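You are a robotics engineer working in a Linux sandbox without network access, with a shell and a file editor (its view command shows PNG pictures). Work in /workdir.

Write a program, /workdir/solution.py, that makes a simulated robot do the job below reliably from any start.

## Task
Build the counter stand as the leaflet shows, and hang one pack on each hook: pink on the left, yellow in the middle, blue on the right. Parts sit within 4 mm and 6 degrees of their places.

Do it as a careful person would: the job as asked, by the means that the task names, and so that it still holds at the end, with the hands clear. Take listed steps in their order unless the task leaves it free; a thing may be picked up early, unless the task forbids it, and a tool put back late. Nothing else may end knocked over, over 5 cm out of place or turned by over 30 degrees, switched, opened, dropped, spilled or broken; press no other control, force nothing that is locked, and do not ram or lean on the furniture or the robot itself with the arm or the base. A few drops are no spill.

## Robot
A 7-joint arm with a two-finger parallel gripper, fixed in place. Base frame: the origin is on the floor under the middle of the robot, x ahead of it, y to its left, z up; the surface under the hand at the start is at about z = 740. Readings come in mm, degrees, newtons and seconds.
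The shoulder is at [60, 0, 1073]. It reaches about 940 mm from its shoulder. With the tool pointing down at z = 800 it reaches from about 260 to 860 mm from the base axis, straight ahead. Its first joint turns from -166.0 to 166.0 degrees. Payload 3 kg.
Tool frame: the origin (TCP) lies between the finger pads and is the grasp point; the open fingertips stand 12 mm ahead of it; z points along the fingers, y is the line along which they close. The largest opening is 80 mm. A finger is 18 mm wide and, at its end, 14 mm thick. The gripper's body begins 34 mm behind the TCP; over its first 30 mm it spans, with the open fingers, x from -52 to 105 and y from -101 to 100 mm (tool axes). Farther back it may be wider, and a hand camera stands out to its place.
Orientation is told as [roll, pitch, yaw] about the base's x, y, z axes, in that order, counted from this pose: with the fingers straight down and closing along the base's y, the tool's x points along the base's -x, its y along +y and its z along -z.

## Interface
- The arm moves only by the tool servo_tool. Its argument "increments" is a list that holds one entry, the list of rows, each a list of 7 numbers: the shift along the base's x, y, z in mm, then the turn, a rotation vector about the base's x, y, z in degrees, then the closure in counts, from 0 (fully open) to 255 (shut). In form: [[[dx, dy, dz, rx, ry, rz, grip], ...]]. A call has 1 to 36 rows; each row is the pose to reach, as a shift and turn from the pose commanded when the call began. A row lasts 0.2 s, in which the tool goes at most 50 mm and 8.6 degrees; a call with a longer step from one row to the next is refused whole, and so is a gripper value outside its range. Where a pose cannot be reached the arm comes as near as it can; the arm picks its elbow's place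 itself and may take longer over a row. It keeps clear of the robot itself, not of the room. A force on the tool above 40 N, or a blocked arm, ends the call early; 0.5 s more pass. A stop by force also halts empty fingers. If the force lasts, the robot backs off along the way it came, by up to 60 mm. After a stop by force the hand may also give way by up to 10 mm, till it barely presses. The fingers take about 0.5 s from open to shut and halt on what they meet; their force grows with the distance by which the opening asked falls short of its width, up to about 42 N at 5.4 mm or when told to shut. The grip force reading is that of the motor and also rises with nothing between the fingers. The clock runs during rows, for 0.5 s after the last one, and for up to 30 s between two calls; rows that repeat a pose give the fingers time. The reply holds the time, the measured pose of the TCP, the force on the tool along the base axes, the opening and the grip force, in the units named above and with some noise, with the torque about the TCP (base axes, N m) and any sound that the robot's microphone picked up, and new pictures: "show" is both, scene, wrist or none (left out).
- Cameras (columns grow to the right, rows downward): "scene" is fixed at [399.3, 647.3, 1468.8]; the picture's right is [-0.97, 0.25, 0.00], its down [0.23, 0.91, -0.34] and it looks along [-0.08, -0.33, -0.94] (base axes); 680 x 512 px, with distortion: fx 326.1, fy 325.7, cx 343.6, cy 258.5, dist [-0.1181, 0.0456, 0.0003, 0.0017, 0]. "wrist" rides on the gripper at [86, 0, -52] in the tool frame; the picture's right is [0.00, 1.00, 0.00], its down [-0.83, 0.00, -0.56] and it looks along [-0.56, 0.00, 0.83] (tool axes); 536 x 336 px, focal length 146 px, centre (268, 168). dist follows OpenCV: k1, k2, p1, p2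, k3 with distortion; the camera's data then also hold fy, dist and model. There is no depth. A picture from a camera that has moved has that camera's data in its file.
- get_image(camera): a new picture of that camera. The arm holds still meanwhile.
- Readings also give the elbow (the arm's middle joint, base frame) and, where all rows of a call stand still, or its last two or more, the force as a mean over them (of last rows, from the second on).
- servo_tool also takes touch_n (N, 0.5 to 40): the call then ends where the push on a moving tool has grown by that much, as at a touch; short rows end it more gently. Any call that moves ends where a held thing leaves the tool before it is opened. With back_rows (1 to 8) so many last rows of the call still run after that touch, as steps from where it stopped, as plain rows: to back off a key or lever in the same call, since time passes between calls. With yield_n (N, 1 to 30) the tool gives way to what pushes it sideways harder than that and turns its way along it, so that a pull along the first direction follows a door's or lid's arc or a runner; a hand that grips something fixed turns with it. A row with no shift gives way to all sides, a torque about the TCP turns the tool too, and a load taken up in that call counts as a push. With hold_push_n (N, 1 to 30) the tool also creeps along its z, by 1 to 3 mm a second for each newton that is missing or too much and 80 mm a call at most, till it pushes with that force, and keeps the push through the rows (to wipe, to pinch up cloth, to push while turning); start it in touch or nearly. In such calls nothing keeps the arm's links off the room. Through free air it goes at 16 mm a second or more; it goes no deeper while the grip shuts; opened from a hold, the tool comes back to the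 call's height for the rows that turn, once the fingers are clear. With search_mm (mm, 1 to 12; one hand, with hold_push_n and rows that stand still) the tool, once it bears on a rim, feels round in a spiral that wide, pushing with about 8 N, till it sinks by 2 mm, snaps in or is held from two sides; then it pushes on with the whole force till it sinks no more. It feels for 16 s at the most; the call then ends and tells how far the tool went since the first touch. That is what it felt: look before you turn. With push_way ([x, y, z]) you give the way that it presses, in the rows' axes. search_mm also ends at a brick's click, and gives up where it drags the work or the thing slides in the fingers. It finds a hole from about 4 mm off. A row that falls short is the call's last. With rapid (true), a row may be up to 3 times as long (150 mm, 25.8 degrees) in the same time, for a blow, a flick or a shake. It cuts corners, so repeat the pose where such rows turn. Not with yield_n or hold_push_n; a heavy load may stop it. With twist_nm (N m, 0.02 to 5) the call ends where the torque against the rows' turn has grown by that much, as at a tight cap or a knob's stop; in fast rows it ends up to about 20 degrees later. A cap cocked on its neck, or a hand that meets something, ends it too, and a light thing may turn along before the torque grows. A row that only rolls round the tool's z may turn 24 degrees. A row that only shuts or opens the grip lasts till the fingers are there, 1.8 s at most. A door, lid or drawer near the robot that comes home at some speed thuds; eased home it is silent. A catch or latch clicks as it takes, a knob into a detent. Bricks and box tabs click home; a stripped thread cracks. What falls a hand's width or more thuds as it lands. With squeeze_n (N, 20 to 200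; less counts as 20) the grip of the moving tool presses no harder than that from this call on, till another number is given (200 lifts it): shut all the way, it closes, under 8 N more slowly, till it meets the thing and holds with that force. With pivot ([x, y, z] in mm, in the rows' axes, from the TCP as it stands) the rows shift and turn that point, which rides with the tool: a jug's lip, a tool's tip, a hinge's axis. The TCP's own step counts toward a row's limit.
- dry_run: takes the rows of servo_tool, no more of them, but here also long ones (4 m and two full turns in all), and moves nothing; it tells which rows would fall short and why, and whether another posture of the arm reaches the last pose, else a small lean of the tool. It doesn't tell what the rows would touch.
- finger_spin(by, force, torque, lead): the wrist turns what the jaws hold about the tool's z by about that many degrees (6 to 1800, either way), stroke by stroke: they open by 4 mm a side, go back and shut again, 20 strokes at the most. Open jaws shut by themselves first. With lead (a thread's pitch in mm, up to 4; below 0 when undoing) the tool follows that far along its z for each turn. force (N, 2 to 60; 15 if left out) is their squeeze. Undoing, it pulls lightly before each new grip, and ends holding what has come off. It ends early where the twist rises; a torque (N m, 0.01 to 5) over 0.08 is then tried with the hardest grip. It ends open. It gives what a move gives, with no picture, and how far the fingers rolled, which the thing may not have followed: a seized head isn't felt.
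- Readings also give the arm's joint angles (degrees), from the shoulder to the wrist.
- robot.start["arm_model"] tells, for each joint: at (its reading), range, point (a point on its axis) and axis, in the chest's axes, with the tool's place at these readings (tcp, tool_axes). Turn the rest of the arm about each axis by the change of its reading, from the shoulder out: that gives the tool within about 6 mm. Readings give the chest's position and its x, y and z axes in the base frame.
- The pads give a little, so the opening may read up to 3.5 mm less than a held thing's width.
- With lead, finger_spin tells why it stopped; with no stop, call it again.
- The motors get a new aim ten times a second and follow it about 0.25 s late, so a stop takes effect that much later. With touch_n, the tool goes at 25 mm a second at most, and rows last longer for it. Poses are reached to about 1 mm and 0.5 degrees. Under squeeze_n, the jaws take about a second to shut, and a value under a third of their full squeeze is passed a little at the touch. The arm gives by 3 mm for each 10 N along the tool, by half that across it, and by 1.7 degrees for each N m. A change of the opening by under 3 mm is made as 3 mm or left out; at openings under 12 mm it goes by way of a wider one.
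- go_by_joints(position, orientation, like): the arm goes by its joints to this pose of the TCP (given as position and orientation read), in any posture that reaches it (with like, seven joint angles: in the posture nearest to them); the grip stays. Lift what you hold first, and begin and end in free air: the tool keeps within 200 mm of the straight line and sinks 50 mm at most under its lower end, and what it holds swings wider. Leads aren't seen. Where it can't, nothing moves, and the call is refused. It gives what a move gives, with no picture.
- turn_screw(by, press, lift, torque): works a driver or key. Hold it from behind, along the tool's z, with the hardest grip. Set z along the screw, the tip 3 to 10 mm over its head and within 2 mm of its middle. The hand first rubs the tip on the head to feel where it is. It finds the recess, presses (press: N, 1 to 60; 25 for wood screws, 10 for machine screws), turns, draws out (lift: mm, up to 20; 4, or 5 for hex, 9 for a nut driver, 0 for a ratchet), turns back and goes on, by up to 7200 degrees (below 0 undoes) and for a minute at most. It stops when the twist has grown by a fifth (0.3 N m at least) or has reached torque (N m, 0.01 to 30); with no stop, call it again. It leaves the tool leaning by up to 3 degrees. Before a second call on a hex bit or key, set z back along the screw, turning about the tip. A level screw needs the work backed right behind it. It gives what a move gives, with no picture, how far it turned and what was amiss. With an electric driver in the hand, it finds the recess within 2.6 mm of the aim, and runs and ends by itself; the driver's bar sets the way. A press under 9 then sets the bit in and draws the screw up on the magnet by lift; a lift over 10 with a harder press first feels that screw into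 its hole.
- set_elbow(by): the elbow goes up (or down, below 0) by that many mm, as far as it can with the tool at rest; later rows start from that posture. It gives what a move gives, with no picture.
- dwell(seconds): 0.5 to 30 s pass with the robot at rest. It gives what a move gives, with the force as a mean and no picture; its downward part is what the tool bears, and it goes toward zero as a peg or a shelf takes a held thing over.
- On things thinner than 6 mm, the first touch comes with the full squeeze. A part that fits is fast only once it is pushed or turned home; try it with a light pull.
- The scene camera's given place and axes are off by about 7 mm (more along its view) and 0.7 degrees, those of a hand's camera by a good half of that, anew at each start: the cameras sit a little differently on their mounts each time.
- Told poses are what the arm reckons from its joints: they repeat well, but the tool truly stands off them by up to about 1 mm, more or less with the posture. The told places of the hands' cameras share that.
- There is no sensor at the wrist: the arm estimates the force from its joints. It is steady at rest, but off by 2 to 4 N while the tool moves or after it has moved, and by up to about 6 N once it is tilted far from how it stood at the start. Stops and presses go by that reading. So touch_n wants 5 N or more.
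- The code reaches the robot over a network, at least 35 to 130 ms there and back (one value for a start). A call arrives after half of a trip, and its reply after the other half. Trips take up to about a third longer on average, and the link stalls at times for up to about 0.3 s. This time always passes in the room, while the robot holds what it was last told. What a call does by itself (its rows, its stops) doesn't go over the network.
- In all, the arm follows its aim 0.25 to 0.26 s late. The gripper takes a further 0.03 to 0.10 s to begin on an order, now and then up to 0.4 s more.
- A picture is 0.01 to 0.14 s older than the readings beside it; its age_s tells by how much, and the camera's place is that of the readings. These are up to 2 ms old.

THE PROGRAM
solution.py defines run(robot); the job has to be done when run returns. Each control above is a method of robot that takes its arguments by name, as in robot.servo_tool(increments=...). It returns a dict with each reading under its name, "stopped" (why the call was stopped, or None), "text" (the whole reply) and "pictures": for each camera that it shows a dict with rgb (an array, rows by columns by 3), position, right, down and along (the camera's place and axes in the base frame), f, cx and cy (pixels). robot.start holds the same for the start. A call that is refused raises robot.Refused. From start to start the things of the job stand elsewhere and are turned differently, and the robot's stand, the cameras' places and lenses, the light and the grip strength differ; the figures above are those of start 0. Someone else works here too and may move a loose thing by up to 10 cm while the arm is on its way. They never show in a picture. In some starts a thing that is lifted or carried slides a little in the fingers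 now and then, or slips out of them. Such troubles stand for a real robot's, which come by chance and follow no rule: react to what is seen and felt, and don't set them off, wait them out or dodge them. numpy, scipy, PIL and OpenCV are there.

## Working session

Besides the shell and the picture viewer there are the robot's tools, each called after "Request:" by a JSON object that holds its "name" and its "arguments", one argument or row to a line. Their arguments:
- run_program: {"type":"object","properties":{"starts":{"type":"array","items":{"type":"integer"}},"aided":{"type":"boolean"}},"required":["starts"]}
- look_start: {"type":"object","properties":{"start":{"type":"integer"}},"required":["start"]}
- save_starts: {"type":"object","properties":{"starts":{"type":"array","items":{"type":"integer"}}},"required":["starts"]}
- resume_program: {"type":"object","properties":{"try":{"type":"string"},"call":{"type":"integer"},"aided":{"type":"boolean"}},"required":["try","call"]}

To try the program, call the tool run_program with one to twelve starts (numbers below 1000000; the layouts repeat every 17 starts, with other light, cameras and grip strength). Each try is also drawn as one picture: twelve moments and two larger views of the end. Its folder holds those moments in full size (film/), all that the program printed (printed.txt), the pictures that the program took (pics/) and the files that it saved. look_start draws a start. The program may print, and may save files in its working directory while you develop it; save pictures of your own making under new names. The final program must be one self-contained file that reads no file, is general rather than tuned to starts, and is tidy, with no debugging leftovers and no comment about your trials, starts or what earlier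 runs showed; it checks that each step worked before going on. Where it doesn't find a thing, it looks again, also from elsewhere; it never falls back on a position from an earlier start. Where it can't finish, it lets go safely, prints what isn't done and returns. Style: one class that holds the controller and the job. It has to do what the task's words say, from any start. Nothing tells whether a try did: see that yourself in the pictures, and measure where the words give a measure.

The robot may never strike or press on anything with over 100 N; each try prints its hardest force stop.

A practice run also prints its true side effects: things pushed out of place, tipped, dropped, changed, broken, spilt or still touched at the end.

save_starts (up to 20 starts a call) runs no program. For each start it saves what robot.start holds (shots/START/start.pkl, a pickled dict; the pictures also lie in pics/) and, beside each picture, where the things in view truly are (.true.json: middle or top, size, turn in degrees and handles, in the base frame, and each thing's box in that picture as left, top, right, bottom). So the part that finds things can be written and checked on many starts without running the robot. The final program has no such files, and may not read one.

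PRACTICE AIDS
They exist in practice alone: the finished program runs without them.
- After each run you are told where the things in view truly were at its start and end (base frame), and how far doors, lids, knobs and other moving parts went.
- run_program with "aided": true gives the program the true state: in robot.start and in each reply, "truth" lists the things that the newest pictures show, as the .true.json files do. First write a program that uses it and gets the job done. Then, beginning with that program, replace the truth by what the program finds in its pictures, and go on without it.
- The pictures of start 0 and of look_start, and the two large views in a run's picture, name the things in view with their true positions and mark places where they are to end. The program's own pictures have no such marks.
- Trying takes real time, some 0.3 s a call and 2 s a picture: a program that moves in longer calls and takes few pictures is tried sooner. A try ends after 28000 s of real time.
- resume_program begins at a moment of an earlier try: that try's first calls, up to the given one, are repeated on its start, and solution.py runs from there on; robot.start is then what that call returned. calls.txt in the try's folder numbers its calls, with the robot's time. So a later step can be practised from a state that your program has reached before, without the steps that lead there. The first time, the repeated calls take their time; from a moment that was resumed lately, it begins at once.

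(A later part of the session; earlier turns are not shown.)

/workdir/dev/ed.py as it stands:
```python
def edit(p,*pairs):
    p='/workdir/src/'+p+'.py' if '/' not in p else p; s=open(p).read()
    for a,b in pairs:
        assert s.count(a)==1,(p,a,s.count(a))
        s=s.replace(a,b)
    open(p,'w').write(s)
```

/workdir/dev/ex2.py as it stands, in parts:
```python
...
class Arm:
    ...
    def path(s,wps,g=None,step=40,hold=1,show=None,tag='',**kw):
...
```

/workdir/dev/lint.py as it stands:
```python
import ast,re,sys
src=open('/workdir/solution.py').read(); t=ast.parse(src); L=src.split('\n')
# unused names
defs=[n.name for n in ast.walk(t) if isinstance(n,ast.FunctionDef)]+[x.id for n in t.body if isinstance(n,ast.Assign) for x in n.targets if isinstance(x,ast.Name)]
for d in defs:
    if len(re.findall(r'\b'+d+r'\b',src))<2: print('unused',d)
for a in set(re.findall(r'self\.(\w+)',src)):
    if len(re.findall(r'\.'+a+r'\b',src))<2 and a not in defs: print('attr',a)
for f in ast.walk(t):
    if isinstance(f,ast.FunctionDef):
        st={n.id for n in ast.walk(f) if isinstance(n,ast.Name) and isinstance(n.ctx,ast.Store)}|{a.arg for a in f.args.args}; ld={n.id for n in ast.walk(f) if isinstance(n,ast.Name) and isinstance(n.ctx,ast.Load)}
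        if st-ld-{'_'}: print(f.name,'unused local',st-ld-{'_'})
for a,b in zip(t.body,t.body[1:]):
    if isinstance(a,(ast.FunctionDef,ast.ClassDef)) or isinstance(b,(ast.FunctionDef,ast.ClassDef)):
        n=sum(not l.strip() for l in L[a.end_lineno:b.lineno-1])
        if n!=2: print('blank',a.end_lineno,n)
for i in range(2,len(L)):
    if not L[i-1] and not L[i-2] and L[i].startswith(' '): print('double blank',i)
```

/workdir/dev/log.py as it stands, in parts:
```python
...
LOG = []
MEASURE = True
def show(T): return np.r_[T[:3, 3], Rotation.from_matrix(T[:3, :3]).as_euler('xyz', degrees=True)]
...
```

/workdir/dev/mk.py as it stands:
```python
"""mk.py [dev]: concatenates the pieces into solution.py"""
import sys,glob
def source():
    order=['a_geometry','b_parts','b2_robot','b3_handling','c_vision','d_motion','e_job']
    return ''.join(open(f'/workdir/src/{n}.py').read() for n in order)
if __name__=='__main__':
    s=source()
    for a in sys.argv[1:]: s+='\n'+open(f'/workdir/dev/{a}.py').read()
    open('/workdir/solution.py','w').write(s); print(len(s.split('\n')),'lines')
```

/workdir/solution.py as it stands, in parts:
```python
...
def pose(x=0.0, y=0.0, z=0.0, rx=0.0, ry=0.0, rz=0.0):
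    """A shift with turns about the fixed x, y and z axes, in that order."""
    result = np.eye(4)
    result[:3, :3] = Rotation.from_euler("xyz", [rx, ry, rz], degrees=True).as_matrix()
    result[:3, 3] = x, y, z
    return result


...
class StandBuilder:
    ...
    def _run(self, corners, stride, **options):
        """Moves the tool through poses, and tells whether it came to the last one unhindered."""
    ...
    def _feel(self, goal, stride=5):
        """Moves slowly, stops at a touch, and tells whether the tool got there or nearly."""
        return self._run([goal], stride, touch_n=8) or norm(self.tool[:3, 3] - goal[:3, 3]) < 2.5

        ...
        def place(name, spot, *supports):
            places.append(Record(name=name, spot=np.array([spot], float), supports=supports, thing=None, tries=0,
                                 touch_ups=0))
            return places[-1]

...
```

```bash
cd /workdir/dev; ./py <<'E'
import re,glob,collections,numpy as np
# side force at the end of each successful entry (the feel just before the opening move), by kind
D=collections.defaultdict(list)
for f in sorted(glob.glob('/workdir/runs/0[12]*/log.txt')):
    L=open(f).read().split('\n')
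    cur=None
    for i,l in enumerate(L):
        if l.startswith('PUT'): cur=l.split()[1]; first=None; prev=None
        elif l.startswith(('TAKE','MISHAP','SETDOWN')): cur=None
        elif cur and l.startswith('  #') and ' F ' in l:
            F=np.array(eval(re.search(r'F (\[.*?\])',l).group(1))); op=float(re.search(r'op (\S+)',l).group(1))
            kind=l.split()[2]
            if first is None and kind=='feel': first=F
            if prev is not None and kind=='move' and op>prev[1]+4 and prev[2]=='feel':
                D[cur if cur not in('pink','yellow','blue') else 'pack'].append((*(prev[0]-first),f[14:-8],l.split()[0])); cur=None
            prev=(F,op,kind)
for k,v in D.items():
    a=np.array([x[:3] for x in v],float); s=np.hypot(a[:,0],a[:,1])
    print(k,len(v),'side force pct 50/90/99/max',np.percentile(s,[50,90,99,100]).round(1))
    for j in np.argsort(-s)[:4]: print('    ',a[j].round(1),v[j][3:])
E
```

```text
upright 125 side force pct 50/90/99/max [1.2 2.3 3.6 4. ]
     [-4.   0.3  4.1] ('013_start12', '#45')
     [0.5 3.6 1.9] ('022_start0', '#48')
     [-3.3  0.4  5. ] ('020_start9', '#49')
     [0.7 3.  5.5] ('019_start15', '#46')
strip 56 side force pct 50/90/99/max [1.2 2.4 3.  3. ]
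     [1.2 2.8 2.8] ('022_start8', '#65')
     [-2.7  1.2  3.3] ('018_start12', '#214')
     [ 2.8 -0.2  2.8] ('013_start12', '#74')
     [-0.4  2.5  0.8] ('013_start10', '#59')
bar 121 side force pct 50/90/99/max [ 1.1  2.3  3.3 16.6]
     [-14.4  -8.3   7.2] ('025_start218', '#173')
     [-1.1 -3.1  8.6] ('025_start213', '#86')
     [ 1.5 -2.9  0.3] ('014_start6', '#364')
     [-3.1  0.1  9.4] ('016_start12', '#476')
hook 329 side force pct 50/90/99/max [1.3 2.4 3.7 4.4]
     [-1.4 -4.2  3.9] ('014_start7', '#397')
     [ 0.3 -4.  -4.9] ('016_start15', '#1059')
     [3.2 2.3 0.9] ('022_start8', '#662')
     [3.1 2.  7.2] ('020_start9', '#626')
pack 308 side force pct 50/90/99/max [1.4 2.5 3.9 4.6]
     [ 3.   3.5 -0.1] ('015_start7', '#289')
     [-4.2  1.1 -1. ] ('022_start3', '#377')
     [-3.9 -0.5 -0.4] ('018_start12', '#576')
     [2.5 3.  1. ] ('022_start10', '#285')
header 50 side force pct 50/90/99/max [1.1 2.3 3.1 3.1]
     [ 0.  -3.1  4.9] ('018_start12', '#736')
     [-0.1  3.   4.2] ('014_start13', '#748')
     [ 2.2 -2.   2.5] ('018_start3', '#407')
     [-0.8  2.4  5. ] ('022_start3', '#546')
```

```bash
cd /workdir/dev; awk '/#150 /,/#177 /' /workdir/runs/025_start218/log.txt | cut -c1-190
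```

```text
  #150 370s feel [-219.1   81.    24.     1.   -11.8  112.8] F [1.0, -1.4, 0.1] op 24.1 q3 -16 q4 156 q6 19
  #151 371s move [-219.1   81.    24.     1.   -11.8  112.8] F [1.0, -1.4, 0.0] op 7.4 q3 -16 q4 156 q6 19
  #152 374s feel [-219.7   81.1   75.7    1.   -11.9  112.7] F [0.2, -0.1, -1.7] op 7.4 q3 -24 q4 162 q6 22
PUT bar [-12.4  -0.1 105.4   0.    0.   -0.1]
  #153 379s move [-37.1  58.4 159.5   0.  -11.9  90.4] F [0.8, -3.0, -1.1] op 7.4 q3 -31 q4 134 q6 39
  #154 photo
    gauge bar 0.59 slide [ 2.   0.  10.7] [-0.1 -0.1  0. ]  SLID
  #155 381s feel [-37.2  57.6 170.1  -0.1 -11.5  90. ] F [0.5, -1.6, -1.6] op 7.4 q3 -32 q4 134 q6 40
  #156 383s feel [-15.5  58.2 163.7  -0.1 -11.6  87.6] F [-2.0, -4.0, -0.5] op 7.4 q3 -30 q4 130 q6 40
  #157 384s feel [-15.5  54.5 163.8   0.  -11.9  87.9] F [-5.0, -1.4, -2.0] op 7.4 q3 -30 q4 130 q6 41
  #158 385s feel [-15.3  54.6 163.7   0.6 -11.7  88.3] F [-2.1, -1.8, -0.2] op 7.6 q3 -30 q4 129 q6 42 stopped in row 2: the force on the tool changed by as much as was asked; the commanded 
  #159 387s move [-36.7  57.4 170.8  -0.4 -11.8  90.7] F [1.0, -0.4, -0.8] op 7.4 q3 -30 q4 134 q6 40
  #160 photo
    gauge bar 0.61 slide [ 0.   0.3 -0.1] [-0.  -0.   0.2]  
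  #161 388s feel [-37.2  58.3 169.4  -0.4 -11.9  90.2] F [1.0, -0.6, -1.3] op 7.4 q3 -30 q4 134 q6 39
  #162 390s feel [-15.1  58.6 163.6   0.4 -11.3  87.6] F [-2.6, -4.5, 0.7] op 7.4 q3 -30 q4 129 q6 41
  #163 391s feel [-15.5  54.7 163.8   0.  -11.9  88.1] F [-4.7, -3.4, -0.4] op 7.4 q3 -29 q4 130 q6 41
  #164 392s feel [-15.5  54.8 163.6   0.4 -11.7  88.3] F [-2.4, -2.5, -1.0] op 7.6 q3 -29 q4 129 q6 41 stopped in row 2: the force on the tool changed by as much as was asked; the commanded 
  #165 394s move [-35.3  58.5 169.9  -0.5 -11.5  91. ] F [0.8, -0.9, -1.4] op 7.4 q3 -29 q4 134 q6 39
  #166 photo
    gauge bar 0.56 slide [-0. -0.  0.] [-0.  -0.1 -0. ]  
  #167 396s feel [-36.4  57.8 170.7  -0.2 -12.1  90.4] F [1.1, -1.3, -0.2] op 7.4 q3 -29 q4 134 q6 40
  #168 397s feel [-15.   57.6 163.7   0.3 -11.4  87.6] F [-5.0, -5.1, 2.4] op 7.4 q3 -28 q4 129 q6 41
  #169 398s feel [-14.3  55.6 163.2   0.2 -11.7  88.2] F [-9.9, -6.8, 1.6] op 7.6 q3 -28 q4 129 q6 41
  #170 400s feel [-10.3  54.7 164.1   0.  -11.6  89.9] F [-12.1, -5.5, 1.3] op 8.1 q3 -28 q4 128 q6 41
  #171 400s feel [-10.4  54.8 161.3  -0.2 -11.2  90.1] F [-12.0, -7.6, 4.1] op 8.3 q3 -28 q4 128 q6 41
  #172 402s feel [-12.2  54.9 136.7  -0.5 -11.8  90.2] F [-13.9, -9.9, 5.6] op 8.1 q3 -26 q4 129 q6 38
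  #173 405s move [-15.7  55.3 135.6   0.3 -11.9  88.2] F [1.1, -0.5, -0.1] op 24.5 q3 -26 q4 129 q6 38 out of reach, approached as far as the arm can: row 1 (row 1: the arm can't take that p
  #174 407s feel [ -6.7  42.4 187.5   0.3 -11.8  88.2] F [0.9, -0.7, -1.5] op 24.5 q3 -28 q4 127 q6 44
  #175 photo
    fit bar 0.61 [-14.    1.8 105.9   0.2   0.5  -0.6] moved [-1.6  1.8  0.6  0.2  0.5 -0.5] 
TAKE hook [ -10.8 -384.9   40.1    0.2   -2.     0.4] tool [ -11.3 -384.9   54.1    2.1  -15.8  -90.1] w 15.1 roll 0 cost 2.6  
  #176 414s move [-115.4 -338.4  258.    -1.8  -14.6  -75.7] F [0.9, 0.3, -0.5] op 31.3 q3 -26 q4 131 q6 38
  #177 417s move [ -12.8 -370.7  104.2    2.4  -15.9  -89.9] F [0.8, -1.6, -0.3] op 31.3 q3 -22 q4 112 q6 25
```

```bash
cd /workdir/dev; ./py <<'E'
import re,glob,collections,numpy as np
for f in sorted(glob.glob('/workdir/runs/0[12]*/log.txt')):
    L=open(f).read().split('\n')
    cur=None
    for i,l in enumerate(L):
        if l.startswith(('PUT','TAKE','MISHAP','SETDOWN','LOCATE')):
            if cur and n>1: print(f[14:-8],cur,'tries',n,'slides',sl,'|',last[:120],'|',l[:40] if l.startswith('MISHAP') else '')
            cur=l.split()[1] if l.startswith('PUT') else None; n=0; sl=[]; last=''
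        elif cur and 'gauge' in l: n+=1; sl.append(re.sub(r'\s+',' ',l.split('slide')[1].split(']')[0])+']' if 'SLID' in l else '')
        elif cur and l.startswith('    fit '+cur) and (not last or n!=ln): last=re.sub(r'\s+',' ',l.split('moved')[1]); ln=n
E
```

```text
014_start13 strip tries 9 slides [' [ 3.3 0.1 -16.1]', ' [ -3.4 0.1 -15.8]', ' [-12. -0.1 0.6]', ' [-15. 0. -8.1]', ' [-12.4 -0.2 -4.4]', ' [-8.3 -0.1 -4.5]', '', ' [-7.5 -0.1 -4.2]', ''] |  | MISHAP the strip did not go into its pla
014_start13 strip tries 9 slides [' [ -4. 0.1 -12.1]', '', ' [ 0.5 0.1 -12.1]', ' [-11.5 -0.1 -8. ]', '', ' [ 9.6 -0.1 16. ]', ' [-5.3 -0. 12.4]', ' [ 0.5 -0.1 3.6]', ' [ 0.1 0. -16. ]'] |  | MISHAP the strip did not go into its pla
014_start13 strip tries 3 slides [' [-11. -0.2 -1. ]', ' [-11.9 -0.2 2.7]', ' [-16.6 -0.1 15.7]'] |  [ 0.5 0.3 -0. -0. 0.3 -0.4]  | 
014_start14 yellow tries 5 slides [' [-14.7 -0.1 16.1]', ' [ 16.3 0.2 -11.9]', '', ' [ 0.4 0. -7. ]', ' [ 8.1 -0. 0.3]'] |  [-2.2 -2.1 -0.1 0. 0.9 -0.2] | truth-est [2.3 7.4 1. ] tilt 2 | 
014_start5 pink tries 9 slides [' [ 4.1 -0.1 -7.4]', '', '', '', '', '', '', '', ''] |  | MISHAP the pink did not go into its plac
014_start5 yellow tries 9 slides [' [ 5.7 -0. -11.4]', '', '', '', ' [ 1.1 -0.1 -3.5]', '', ' [6.8 0.1 1.2]', ' [-5.1 0. -1.9]', ''] |  | MISHAP the yellow did not go into its pl
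014_start6 strip tries 9 slides [' [-0.2 -0.2 -7.8]', '', '', '', '', '', '', '', ''] |  | MISHAP the strip did not go into its pla
014_start6 blue tries 3 slides [' [-17.7 0.1 1.9]', ' [-4.1 0. 15.8]', ' [-19.2 -0.2 10.1]'] |  [0. 0. 0. 0. 0. 0.] | truth-est [ 6.5 1.2 53.5] tilt 6 | 
014_start6 blue tries 9 slides [' [-16.5 0.3 11. ]', ' [ 14.6 0.2 -10.6]', '', '', '', '', '', ' [ 8.9 -0.1 4.7]', ' [-16.4 -0.1 0.5]'] |  | MISHAP the blue did not go into its plac
014_start6 yellow tries 6 slides [' [ 5.9 0. -9.4]', ' [ 4.1 -0.3 -4. ]', ' [8.3 0.3 6.7]', ' [-13.2 0. -4.9]', '', ' [ 1.3 0.1 11.5]'] |  [ 0.8 -2.6 0.2 -0.1 -1.5 -1. ] | truth-est [-0.5 -1.8 -0.6] tilt 3 | 
014_start6 hook tries 2 slides ['', ' [ 5. -0. 0.4]'] |  [-0.1 -0.8 1.4 -0.2 -3.6 1.2] | truth-est [-0.8 0.4 0.1] tilt 4 | 
014_start7 blue tries 9 slides [' [ 6. 0. -10.]', '', ' [ 4. -0.1 1.2]', '', '', '', '', '', ''] |  | MISHAP the blue did not go into its plac
014_start8 strip tries 9 slides [' [-10. -0. 11.6]', ' [-17.6 0.1 7.3]', ' [-1.2 -0. -3.7]', '', ' [-4.5 -0.1 -7.6]', ' [17.2 -0. -3. ]', '', '', ' [ 4.8 -0.1 -7.7]'] |  | MISHAP the strip did not go into its pla
015_start13 yellow tries 2 slides ['', ''] |  [ 2.4 -0.1 -0.2 -0.1 -1.8 -0.2] | truth-est [ 0.8 0.6 -0.6] tilt 2 | 
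015_start7 hook tries 3 slides ['', '', ''] |  [-0.4 -0.3 1.6 -0.1 -3.3 0.1] | truth-est [ 0.6 -0.1 0.4] tilt 4 | 
015_start9 yellow tries 2 slides ['', ''] |  [0. 0. 0. 0. 0. 0.] | truth-est [1.3 0.3 0. ] tilt 1 | 
016_start15 hook tries 5 slides ['', '', '', '', ''] |  [-1.1 2.2 0.1 0.2 -1.8 -0.4] | truth-est [ 0.7 -1.9 -0.3] tilt 4 | 
018_start10 header tries 9 slides ['', '', '', '', '', '', '', '', ''] |  | MISHAP the header did not go into its pl
018_start10 header tries 9 slides ['', '', '', '', '', '', '', '', ''] |  | MISHAP the header did not go into its pl
018_start10 header tries 9 slides ['', '', '', '', '', '', '', '', ''] |  | MISHAP the header did not go into its pl
018_start10 header tries 9 slides ['', '', '', '', '', '', '', '', ''] |  | MISHAP the header did not go into its pl
018_start10 header tries 9 slides ['', '', '', '', '', '', '', '', ''] |  | MISHAP the header did not go into its pl
018_start10 header tries 9 slides ['', '', '', '', '', '', '', '', ''] |  | MISHAP the header did not go into its pl
018_start10 header tries 9 slides ['', '', '', '', '', '', '', '', ''] |  | MISHAP the header did not go into its pl
018_start10 header tries 9 slides ['', '', '', '', '', '', '', '', ''] |  | MISHAP the header did not go into its pl
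018_start12 blue tries 6 slides ['', '', '', '', '', ''] |  [-1. 0.6 0.1 0. 0.3 -1.3] | truth-est [ 1.8 -0. 1.1] tilt 2 | 
019_start13 hook tries 9 slides ['', '', '', '', '', '', '', '', ''] |  | MISHAP the hook did not go into its plac
019_start13 hook tries 9 slides ['', '', '', '', '', '', '', '', ''] |  | MISHAP the hook did not go into its plac
019_start13 hook tries 9 slides ['', '', '', '', '', '', '', '', ''] |  | MISHAP the hook did not go into its plac
019_start13 hook tries 9 slides ['', '', '', '', '', '', '', '', ''] |  | MISHAP the hook did not go into its plac
019_start13 hook tries 9 slides ['', '', '', '', '', '', '', '', ''] |  | MISHAP the hook did not go into its plac
019_start13 hook tries 9 slides ['', '', '', '', '', '', '', '', ''] |  | MISHAP the hook did not go into its plac
019_start13 hook tries 9 slides ['', '', '', '', '', '', '', '', ''] |  | MISHAP the hook did not go into its plac
019_start13 hook tries 2 slides ['', ' [12.8 -0.2 14.5]'] |  [-0.4 0.7 0.5 0. -0.4 0.1] | truth-est [2.1 0.1 6.2] tilt 3 | 
019_start13 hook tries 9 slides ['', '', '', '', '', '', '', '', ''] |  | MISHAP the hook did not go into its plac
019_start13 hook tries 9 slides ['', '', '', '', '', '', '', '', ''] |  | MISHAP the hook did not go into its plac
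019_start13 hook tries 9 slides ['', '', '', '', '', '', '', '', ''] |  | MISHAP the hook did not go into its plac
019_start13 hook tries 9 slides ['', '', '', '', '', '', '', '', ''] |  | MISHAP the hook did not go into its plac
019_start13 hook tries 9 slides ['', '', '', '', '', '', '', '', ''] |  | MISHAP the hook did not go into its plac
019_start13 hook tries 9 slides ['', '', '', '', '', '', '', '', ''] |  | MISHAP the hook did not go into its plac
019_start13 hook tries 9 slides ['', '', '', '', '', '', '', '', ''] |  | MISHAP the hook did not go into its plac
019_start13 hook tries 9 slides ['', '', '', '', '', '', '', '', ''] |  | MISHAP the hook did not go into its plac
019_start13 hook tries 9 slides ['', '', '', '', '', '', '', '', ''] |  | MISHAP the hook did not go into its plac
019_start13 hook tries 9 slides ['', '', '', '', '', '', '', '', ''] |  | MISHAP the hook did not go into its plac
019_start13 hook tries 9 slides ['', '', '', '', '', '', '', '', ''] |  | MISHAP the hook did not go into its plac
019_start13 hook tries 9 slides ['', '', '', '', '', '', '', '', ''] |  | MISHAP the hook did not go into its plac
019_start13 hook tries 9 slides ['', '', '', '', '', '', '', '', ''] |  | MISHAP the hook did not go into its plac
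019_start13 hook tries 9 slides ['', '', '', '', '', '', '', '', ''] |  | MISHAP the hook did not go into its plac
019_start13 hook tries 9 slides ['', '', '', '', '', '', '', '', ''] |  | MISHAP the hook did not go into its plac
019_start13 hook tries 9 slides [' [ 0.6 -0.5 7.8]', '', '', '', '', '', '', '', ''] |  | MISHAP the hook did not go into its plac
019_start13 hook tries 9 slides ['', '', '', '', '', '', '', '', ''] |  | MISHAP the hook did not go into its plac
019_start13 hook tries 9 slides ['', '', '', '', '', '', '', '', ''] |  | MISHAP the hook did not go into its plac
019_start13 hook tries 9 slides ['', '', '', '', '', '', '', '', ''] |  | MISHAP the hook did not go into its plac
019_start13 hook tries 9 slides ['', '', '', '', '', '', '', '', ''] |  | MISHAP the hook did not go into its plac
019_start13 hook tries 9 slides ['', '', '', '', '', '', '', '', ''] |  | MISHAP the hook did not go into its plac
019_start13 hook tries 9 slides ['', '', '', '', '', '', '', '', ''] |  | MISHAP the hook did not go into its plac
019_start13 hook tries 9 slides ['', '', '', '', '', '', '', '', ''] |  | MISHAP the hook did not go into its plac
019_start13 hook tries 9 slides ['', '', '', '', '', '', '', '', ''] |  | MISHAP the hook did not go into its plac
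019_start13 hook tries 9 slides ['', '', '', '', '', '', '', '', ''] |  | MISHAP the hook did not go into its plac
019_start13 hook tries 9 slides ['', '', '', '', '', '', '', '', ''] |  | MISHAP the hook did not go into its plac
019_start13 hook tries 9 slides [' [-0.7 -0.4 6.1]', '', '', '', '', '', '', '', ''] |  | MISHAP the hook did not go into its plac
019_start13 hook tries 9 slides [' [-1.1 -0.4 7.3]', '', '', '', '', '', '', '', ''] |  | MISHAP the hook did not go into its plac
019_start13 hook tries 9 slides ['', '', '', '', '', '', '', '', ''] |  | MISHAP the hook did not go into its plac
019_start13 hook tries 9 slides ['', '', '', '', '', '', '', '', ''] |  | MISHAP the hook did not go into its plac
019_start13 hook tries 9 slides ['', '', '', '', '', '', '', '', ''] |  | MISHAP the hook did not go into its plac
019_start13 hook tries 9 slides ['', '', '', '', '', '', '', '', ''] |  | MISHAP the hook did not go into its plac
019_start13 hook tries 9 slides ['', '', '', '', '', '', '', '', ''] |  | MISHAP the hook did not go into its plac
019_start13 hook tries 9 slides ['', '', '', '', '', '', '', '', ''] |  | MISHAP the hook did not go into its plac
019_start13 hook tries 9 slides ['', '', '', '', '', '', '', '', ''] |  | MISHAP the hook did not go into its plac
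019_start13 hook tries 9 slides ['', '', '', ' [ 0.2 -0.1 5.1]', '', '', '', '', ''] |  | MISHAP the hook did not go into its plac
019_start13 hook tries 9 slides ['', '', '', '', '', '', '', '', ''] |  | MISHAP the hook did not go into its plac
019_start13 hook tries 9 slides ['', '', '', '', '', '', '', '', ''] |  | MISHAP the hook did not go into its plac
019_start13 hook tries 9 slides ['', '', '', '', '', '', '', '', ''] |  | MISHAP the hook did not go into its plac
019_start13 hook tries 9 slides ['', '', '', '', '', '', '', '', ''] |  | MISHAP the hook did not go into its plac
019_start13 blue tries 2 slides ['', ''] |  [ 0.9 0.7 0.1 0. -0.9 0.4] | truth-est [ 0.4 -0.9 3.8] tilt 2 | 
019_start15 bar tries 2 slides ['', ''] |  [-0. 0.7 -0. 0.1 0. 0.2] | truth-est [ 0.4 -1.8 0.7] tilt 0 | 
019_start15 bar tries 9 slides ['', '', '', '', '', '', '', '', ''] |  | MISHAP the bar did not go into its place
019_start15 bar tries 9 slides ['', '', '', '', '', '', '', '', ''] |  | MISHAP the bar did not go into its place
019_start15 bar tries 9 slides ['', '', '', '', '', '', '', '', ''] |  | MISHAP the bar did not go into its place
019_start15 hook tries 2 slides ['', ''] |  [ 1.3 -0.2 0.8 -0. -2.9 0. ] | truth-est [ 0.5 -1.2 0.1] tilt 3 | 
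019_start7 bar tries 2 slides ['', ''] |  [ 0.2 -0.8 0.5 -0.1 -0.2 0. ] | truth-est [-0.3 0. -0.3] tilt 1 | 
020_start0 hook tries 2 slides ['', ' [-0.1 -0. 5.1]'] |  [-1. 0.3 1.4 -0. -3.1 -0.4] | truth-est [-0.1 -1.1 -1.9] tilt 5 | 
020_start0 yellow tries 5 slides ['', '', '', '', ''] |  [ 2.5 1.7 0.2 0. -1.4 0.3] | truth-est [ 0. 3.5 -0.5] tilt 1 | 
020_start5 pink tries 3 slides ['', '', ''] |  [-0.2 0.5 -0.4 0. -0. 0.3] | truth-est [-1.1 -0.6 -1.3] tilt 1 | 
020_start5 yellow tries 2 slides ['', ''] |  [ 2.1 0.7 -0.1 0.1 -1.2 -0.3] | truth-est [ 0.4 -0.3 0.8] tilt 2 | 
022_start0 strip tries 4 slides ['', '', '', ''] |  [-1. 1.3 0.1 -0. 0.8 0.1]  | 
022_start0 blue tries 3 slides [' [ 0.1 -0.4 10.1]', '', ''] |  [ 2.1 0.4 -0.2 0.1 -1.4 -1.2] | truth-est [-0.9 0. -1.5] tilt 1 | 
022_start16 upright tries 9 slides ['', '', '', '', '', '', '', '', ''] |  | MISHAP the upright did not go into its p
022_start16 upright tries 9 slides ['', '', '', '', '', '', '', '', ''] |  | MISHAP the upright did not go into its p
022_start16 upright tries 9 slides ['', '', '', '', '', '', '', '', ''] |  | MISHAP the upright did not go into its p
022_start16 upright tries 9 slides ['', '', '', '', '', '', '', '', ''] |  | MISHAP the upright did not go into its p
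022_start16 upright tries 9 slides ['', '', '', '', '', '', '', '', ''] |  | MISHAP the upright did not go into its p
025_start218 upright tries 2 slides [' [11.3 -0.4 26.6]', ''] |  [ 0.1 0.5 -0.7 0. -0.1 0.6]  | 
025_start218 bar tries 3 slides [' [ 2. 0. 10.7]', '', ''] |  [-1.6 1.8 0.6 0.2 0.5 -0.5]  | 
```

```bash
cd /workdir/dev; ./py <<'E'
import re,glob,collections,numpy as np
D=collections.defaultdict(list)
for f in sorted(glob.glob('/workdir/runs/0[12]*/log.txt')):
    L=open(f).read().split('\n')
    cur=None
    for i,l in enumerate(L):
        if l.startswith('PUT'): cur=l.split()[1]; first=None; prev=None; seq=[]
        elif l.startswith(('TAKE','MISHAP','SETDOWN')): cur=None
        elif cur and 'gauge' in l and prev is not None: first=prev[0]; seq=[]
        elif cur and l.startswith('  #') and ' F ' in l:
            F=np.array(eval(re.search(r'F (\[.*?\])',l).group(1))); op=float(re.search(r'op (\S+)',l).group(1))
            kind=l.split()[2]
            if prev is not None and kind=='move' and op>prev[1]+4 and prev[2]=='feel' and seq:
                j=int(np.argmax([np.hypot(*s[:2]) for s in seq]))
                D[cur if cur not in('pink','yellow','blue') else 'pack'].append((*seq[j],j,f[14:-8],l.split()[0])); cur=None
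            elif first is not None and kind=='feel': seq.append(F-first)
            prev=(F,op,kind)
for k,v in D.items():
    a=np.array([x[:3] for x in v],float); s=np.hypot(a[:,0],a[:,1])
    print(k,len(v),'max side force pct 50/90/99/max',np.percentile(s,[50,90,99,100]).round(1))
    for j in np.argsort(-s)[:4]: print('    ',a[j].round(1),v[j][3:])
E
```

```text
upright 102 max side force pct 50/90/99/max [1.4 2.5 3.2 3.3]
     [-3.3  0.5  5. ] (1, '020_start9', '#49')
     [0.6 3.1 1.7] (1, '022_start0', '#48')
     [0.  3.  2.3] (1, '019_start7', '#119')
     [-2.7  1.3  7.3] (1, '019_start1', '#35')
strip 46 max side force pct 50/90/99/max [1.3 2.1 2.8 3. ]
     [-2.7  1.2 -0.8] (0, '015_start7', '#60')
     [-2.6  0.8  2.6] (1, '018_start12', '#214')
     [ 1.4 -1.7  1.2] (1, '019_start7', '#169')
     [ 2.1 -0.5  1.3] (1, '015_start9', '#64')
bar 102 max side force pct 50/90/99/max [ 1.9  3.   5.6 17.2]
     [-14.7  -9.    7. ] (5, '025_start218', '#173')
     [-4.7 -3.  -2.1] (2, '014_start8', '#810')
     [-5.1  1.6  0.6] (3, '015_start9', '#194')
     [-4.6 -1.2 -1.3] (3, '014_start8', '#484')
hook 283 max side force pct 50/90/99/max [2.1 3.3 5.3 6.6]
     [5.1 4.2 2.8] (1, '020_start9', '#285')
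     [3.8 4.1 2. ] (2, '019_start15', '#1178')
     [ 2.   5.2 -1.8] (1, '019_start7', '#260')
     [4.3 2.9 2.7] (1, '018_start11', '#725')
pack 264 max side force pct 50/90/99/max [1.8 2.9 4.  9.7]
     [-6.1 -7.5  3.1] (2, '014_start14', '#710')
     [ 2.5  4.9 -0.5] (3, '022_start10', '#285')
     [-3.9 -2.1  3.2] (2, '022_start3', '#361')
     [-2.1 -3.1  4.1] (3, '020_start5', '#454')
header 43 max side force pct 50/90/99/max [1.2 2.5 3.  3. ]
     [-0.5  3.   6.9] (1, '022_start3', '#546')
     [ 0.7 -2.8  2.7] (1, '016_start12', '#908')
     [ 0.4  2.8 -0.3] (0, '019_start7', '#1235')
     [2.4 1.1 2.8] (1, '025_start213', '#345')
```

```bash
cd /workdir/dev; ./py <<'E'
from ed import edit
edit('e_job',('''        """Feels along the way into a place, and tells whether the part got below a height; if not, it backs out."""
        done = 0
        while done < len(path) - 1 and self._feel(path[done]):
            done += 1
        if done == len(path) - 1:
            self._feel(path[-1])
            if self.held.pose[2, 3] < height:
                return True
        self._run(path[:max(done, 1)][::-1], 8)
        return False
''','''        """Feels along the way into a place; tells whether the part got freely below a height, or else backs out."""
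        idle = np.array(self.reply["ft_force"][:2])
        for done, step in enumerate(path):
            arrived, last = self._feel(step), done == len(path) - 1
            if norm(self.reply["ft_force"][:2] - idle) > JAMMING or not (arrived or last):
                break
            if last and self.held.pose[2, 3] < height:
                return True
        self._run(path[:max(done, 1)][::-1], 8)
        return False
'''))
edit('b3_handling',('''CLEAR_SCORE = 0.65
''','''# The sideways force at which a part counts as jammed on its way into a place.
JAMMING = 10.0

CLEAR_SCORE = 0.65
'''))
E
python3 mk.py; python3 lint.py; awk 'length>120' ../solution.py; sed -n 1,60p fake.py; OMP_NUM_THREADS=1 python3 fake.py 0 5 14
```

```text
1997 lines
unused run
unused __init__
"""kinematic stand-in for the robot, vision stubbed"""
import sys,time,pickle,os; sys.path.insert(0,'/workdir/dev')
from lib import survey,SURV
from mk import source
exec(source())
np.set_printoptions(precision=1,suppress=True,linewidth=170)
def show(T): return np.r_[T[:3,3],Rotation.from_matrix(T[:3,:3]).as_euler('xyz',degrees=True)]
class Fake:
    Refused=KeyError
    def __init__(s,i):
        s.d=survey(i); s.start=s.d['L'][0]; s.r=dict(s.start); s.rows=0; s.calls=0; s.pics=0; s.elb=0; s.maxq3=0
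    def _set(s,q,T):
        b=s.b; P=b._chain(q[None])[1][0,3]; R=b.frame@T@DOWN
        s.r=dict(s.r); s.r.update({'joint angles':q.tolist(),'position':R[:3,3].tolist(),'orientation':Rotation.from_matrix(R[:3,:3]).as_euler('xyz',degrees=True).tolist(),'elbow':transform(b.frame,P[None])[0].tolist(),'stopped':None})
        return s.r
    def servo_tool(s,increments,**k):
        b=s.b; rows=np.array(increments[0]); s.rows+=len(rows)+2.5; s.calls+=1
        st=np.diff(np.vstack([np.zeros(7),rows]),axis=0); assert len(rows)<=36 and norm(st[:,:3],axis=1).max()<50,st
        T=inv(b.frame)@moved(b._tool_in_robot(s.r),rows[:,:6]); path=interpolate([b.tool,*T],15,4)
        q,_,f=b._follow(path[None],np.array([s.r['joint angles']]))
        if f.min()<-3: b.log.append('FAULT%s'%q[0,f[0].argmin()].round())
        o=80*(1-rows[-1,6]/255)
        s.maxq3=max(s.maxq3,abs(q[0,:,2]).max())
        if b.held: o=b.held_width
        elif o==0: o=s.width
        s.r['opening']=o
        return s._set(q[0,-1],T[-1])
    def go_by_joints(s,position,orientation,like):
        s.b.log.append('UNTWIST'); return s._set(np.array(like),inv(s.b.frame)@pose(*position,*orientation)@DOWN)
    def set_elbow(s,by):
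        s.elb+=1; s.calls+=1; s.rows+=7; return s._set(s.b._posture(s.b.tool[None])[0],s.b.tool)
def truth(i):
    th=[]
    def add(n,p):
        th.append(new_thing(n,p))
        if n in HOLDERS: th.append(new_thing('holder',p,body=HOLDERS[n]))
    add('base',np.eye(4))
    for y in (-250,-330): add('upright',pose(65,y,8))
    for k in range(6): add('hook',pose(-10.5,-225-40*k,39.5,ry=-2))
    for x,cs in ((-189,('blue','pink','yellow')),(-131,('yellow','blue','pink'))):
        for k,c in enumerate(cs): add(c,pose(x,-240-80*k,8))
    for n,p in pickle.load(open('/workdir/dev/loose.pkl','rb'))[i]: add(n,p)
    return th
class B(StandBuilder):
    verbose=False
    def _survey(s):
        d=s.robot.d; s.frame=pose(*d['O'],rz=d['yaw']); s.things=truth(s.i); s.log=[]; s._view(s.robot.start)
        bare=np.zeros(s.room.shape,np.uint8); bare[2:-8,6:-6]=1
        for P in [transform(t.pose,t.shape.corners) for t in s.things]+[box(-234,86,225,405,0,8),box(-200,-120,-440,-200,0,8),box(-30,90,-450,-200,0,8)]:
            cv2.fillConvexPoly(bare,cv2.convexHull(((P[:,:2]-TABLE[:,0])//10)[:,::-1].astype(np.int32)),0)
        s._map_table(bare)
        s._look_from(OVERVIEW[1:2])
    def _photo(s): s.robot.pics+=1
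    def _measure(s,*a,**k): return True
    def _match(s,*a): return 1
    def _gauge(s,v): pass
    def _locate(s,t):
        n=len(s._look_at(middle_of(t)[:3,3],150+t.shape.size.max()/6,4)); t.sure=t.astray=True; s.log.append('L%d'%n)
    def _set_down(s,stop):
        t=s.held; s.log.append('->%s'%show(stop)[[0,1,2]].round().astype(int).tolist()); super()._set_down(stop); t.pose=stop
The stand is built and the packs hang on their hooks.
0 up:0 up:0 st:3 ba:1 ho:2 ho:2 ho:1 bl:9 pi:9 ye:9 ba:7(t0r-11) ho:1 ho:1 ho:4 bl:9 pi:9 ye:9 he:0 | rows 542s calls 237 pics 62 elbow 9 q3 40 cpu 24
The stand is built and the packs hang on their hooks.
5 up:0 up:0 st:3 ba:0 ho:2 ho:2 ho:1 bl:9 pi:9 ye:9 ba:0 ho:1 ho:1 ho:4 bl:9 pi:9 ye:9 he:0 | rows 532s calls 232 pics 62 elbow 7 q3 44 cpu 25
The stand is built and the packs hang on their hooks.
14 up:0 up:0 he:13 ->[-240, -170, 0] L4 L4 st:0(t0) ba:1 ho:2 ho:2 ho:1 bl:9 pi:9 ye:9 ba:4 ho:1 ho:1 ho:4 bl:9 pi:9 ye:9 he:1(t12) | rows 600s calls 256 pics 71 elbow 11 q3 42 cpu 34
```

```bash
cd /workdir/dev; sed -i 's/^MEASURE = True/MEASURE = False/' log.py; cp -r ../src src_v7; python3 mk.py log
```

```text
2092 lines
```

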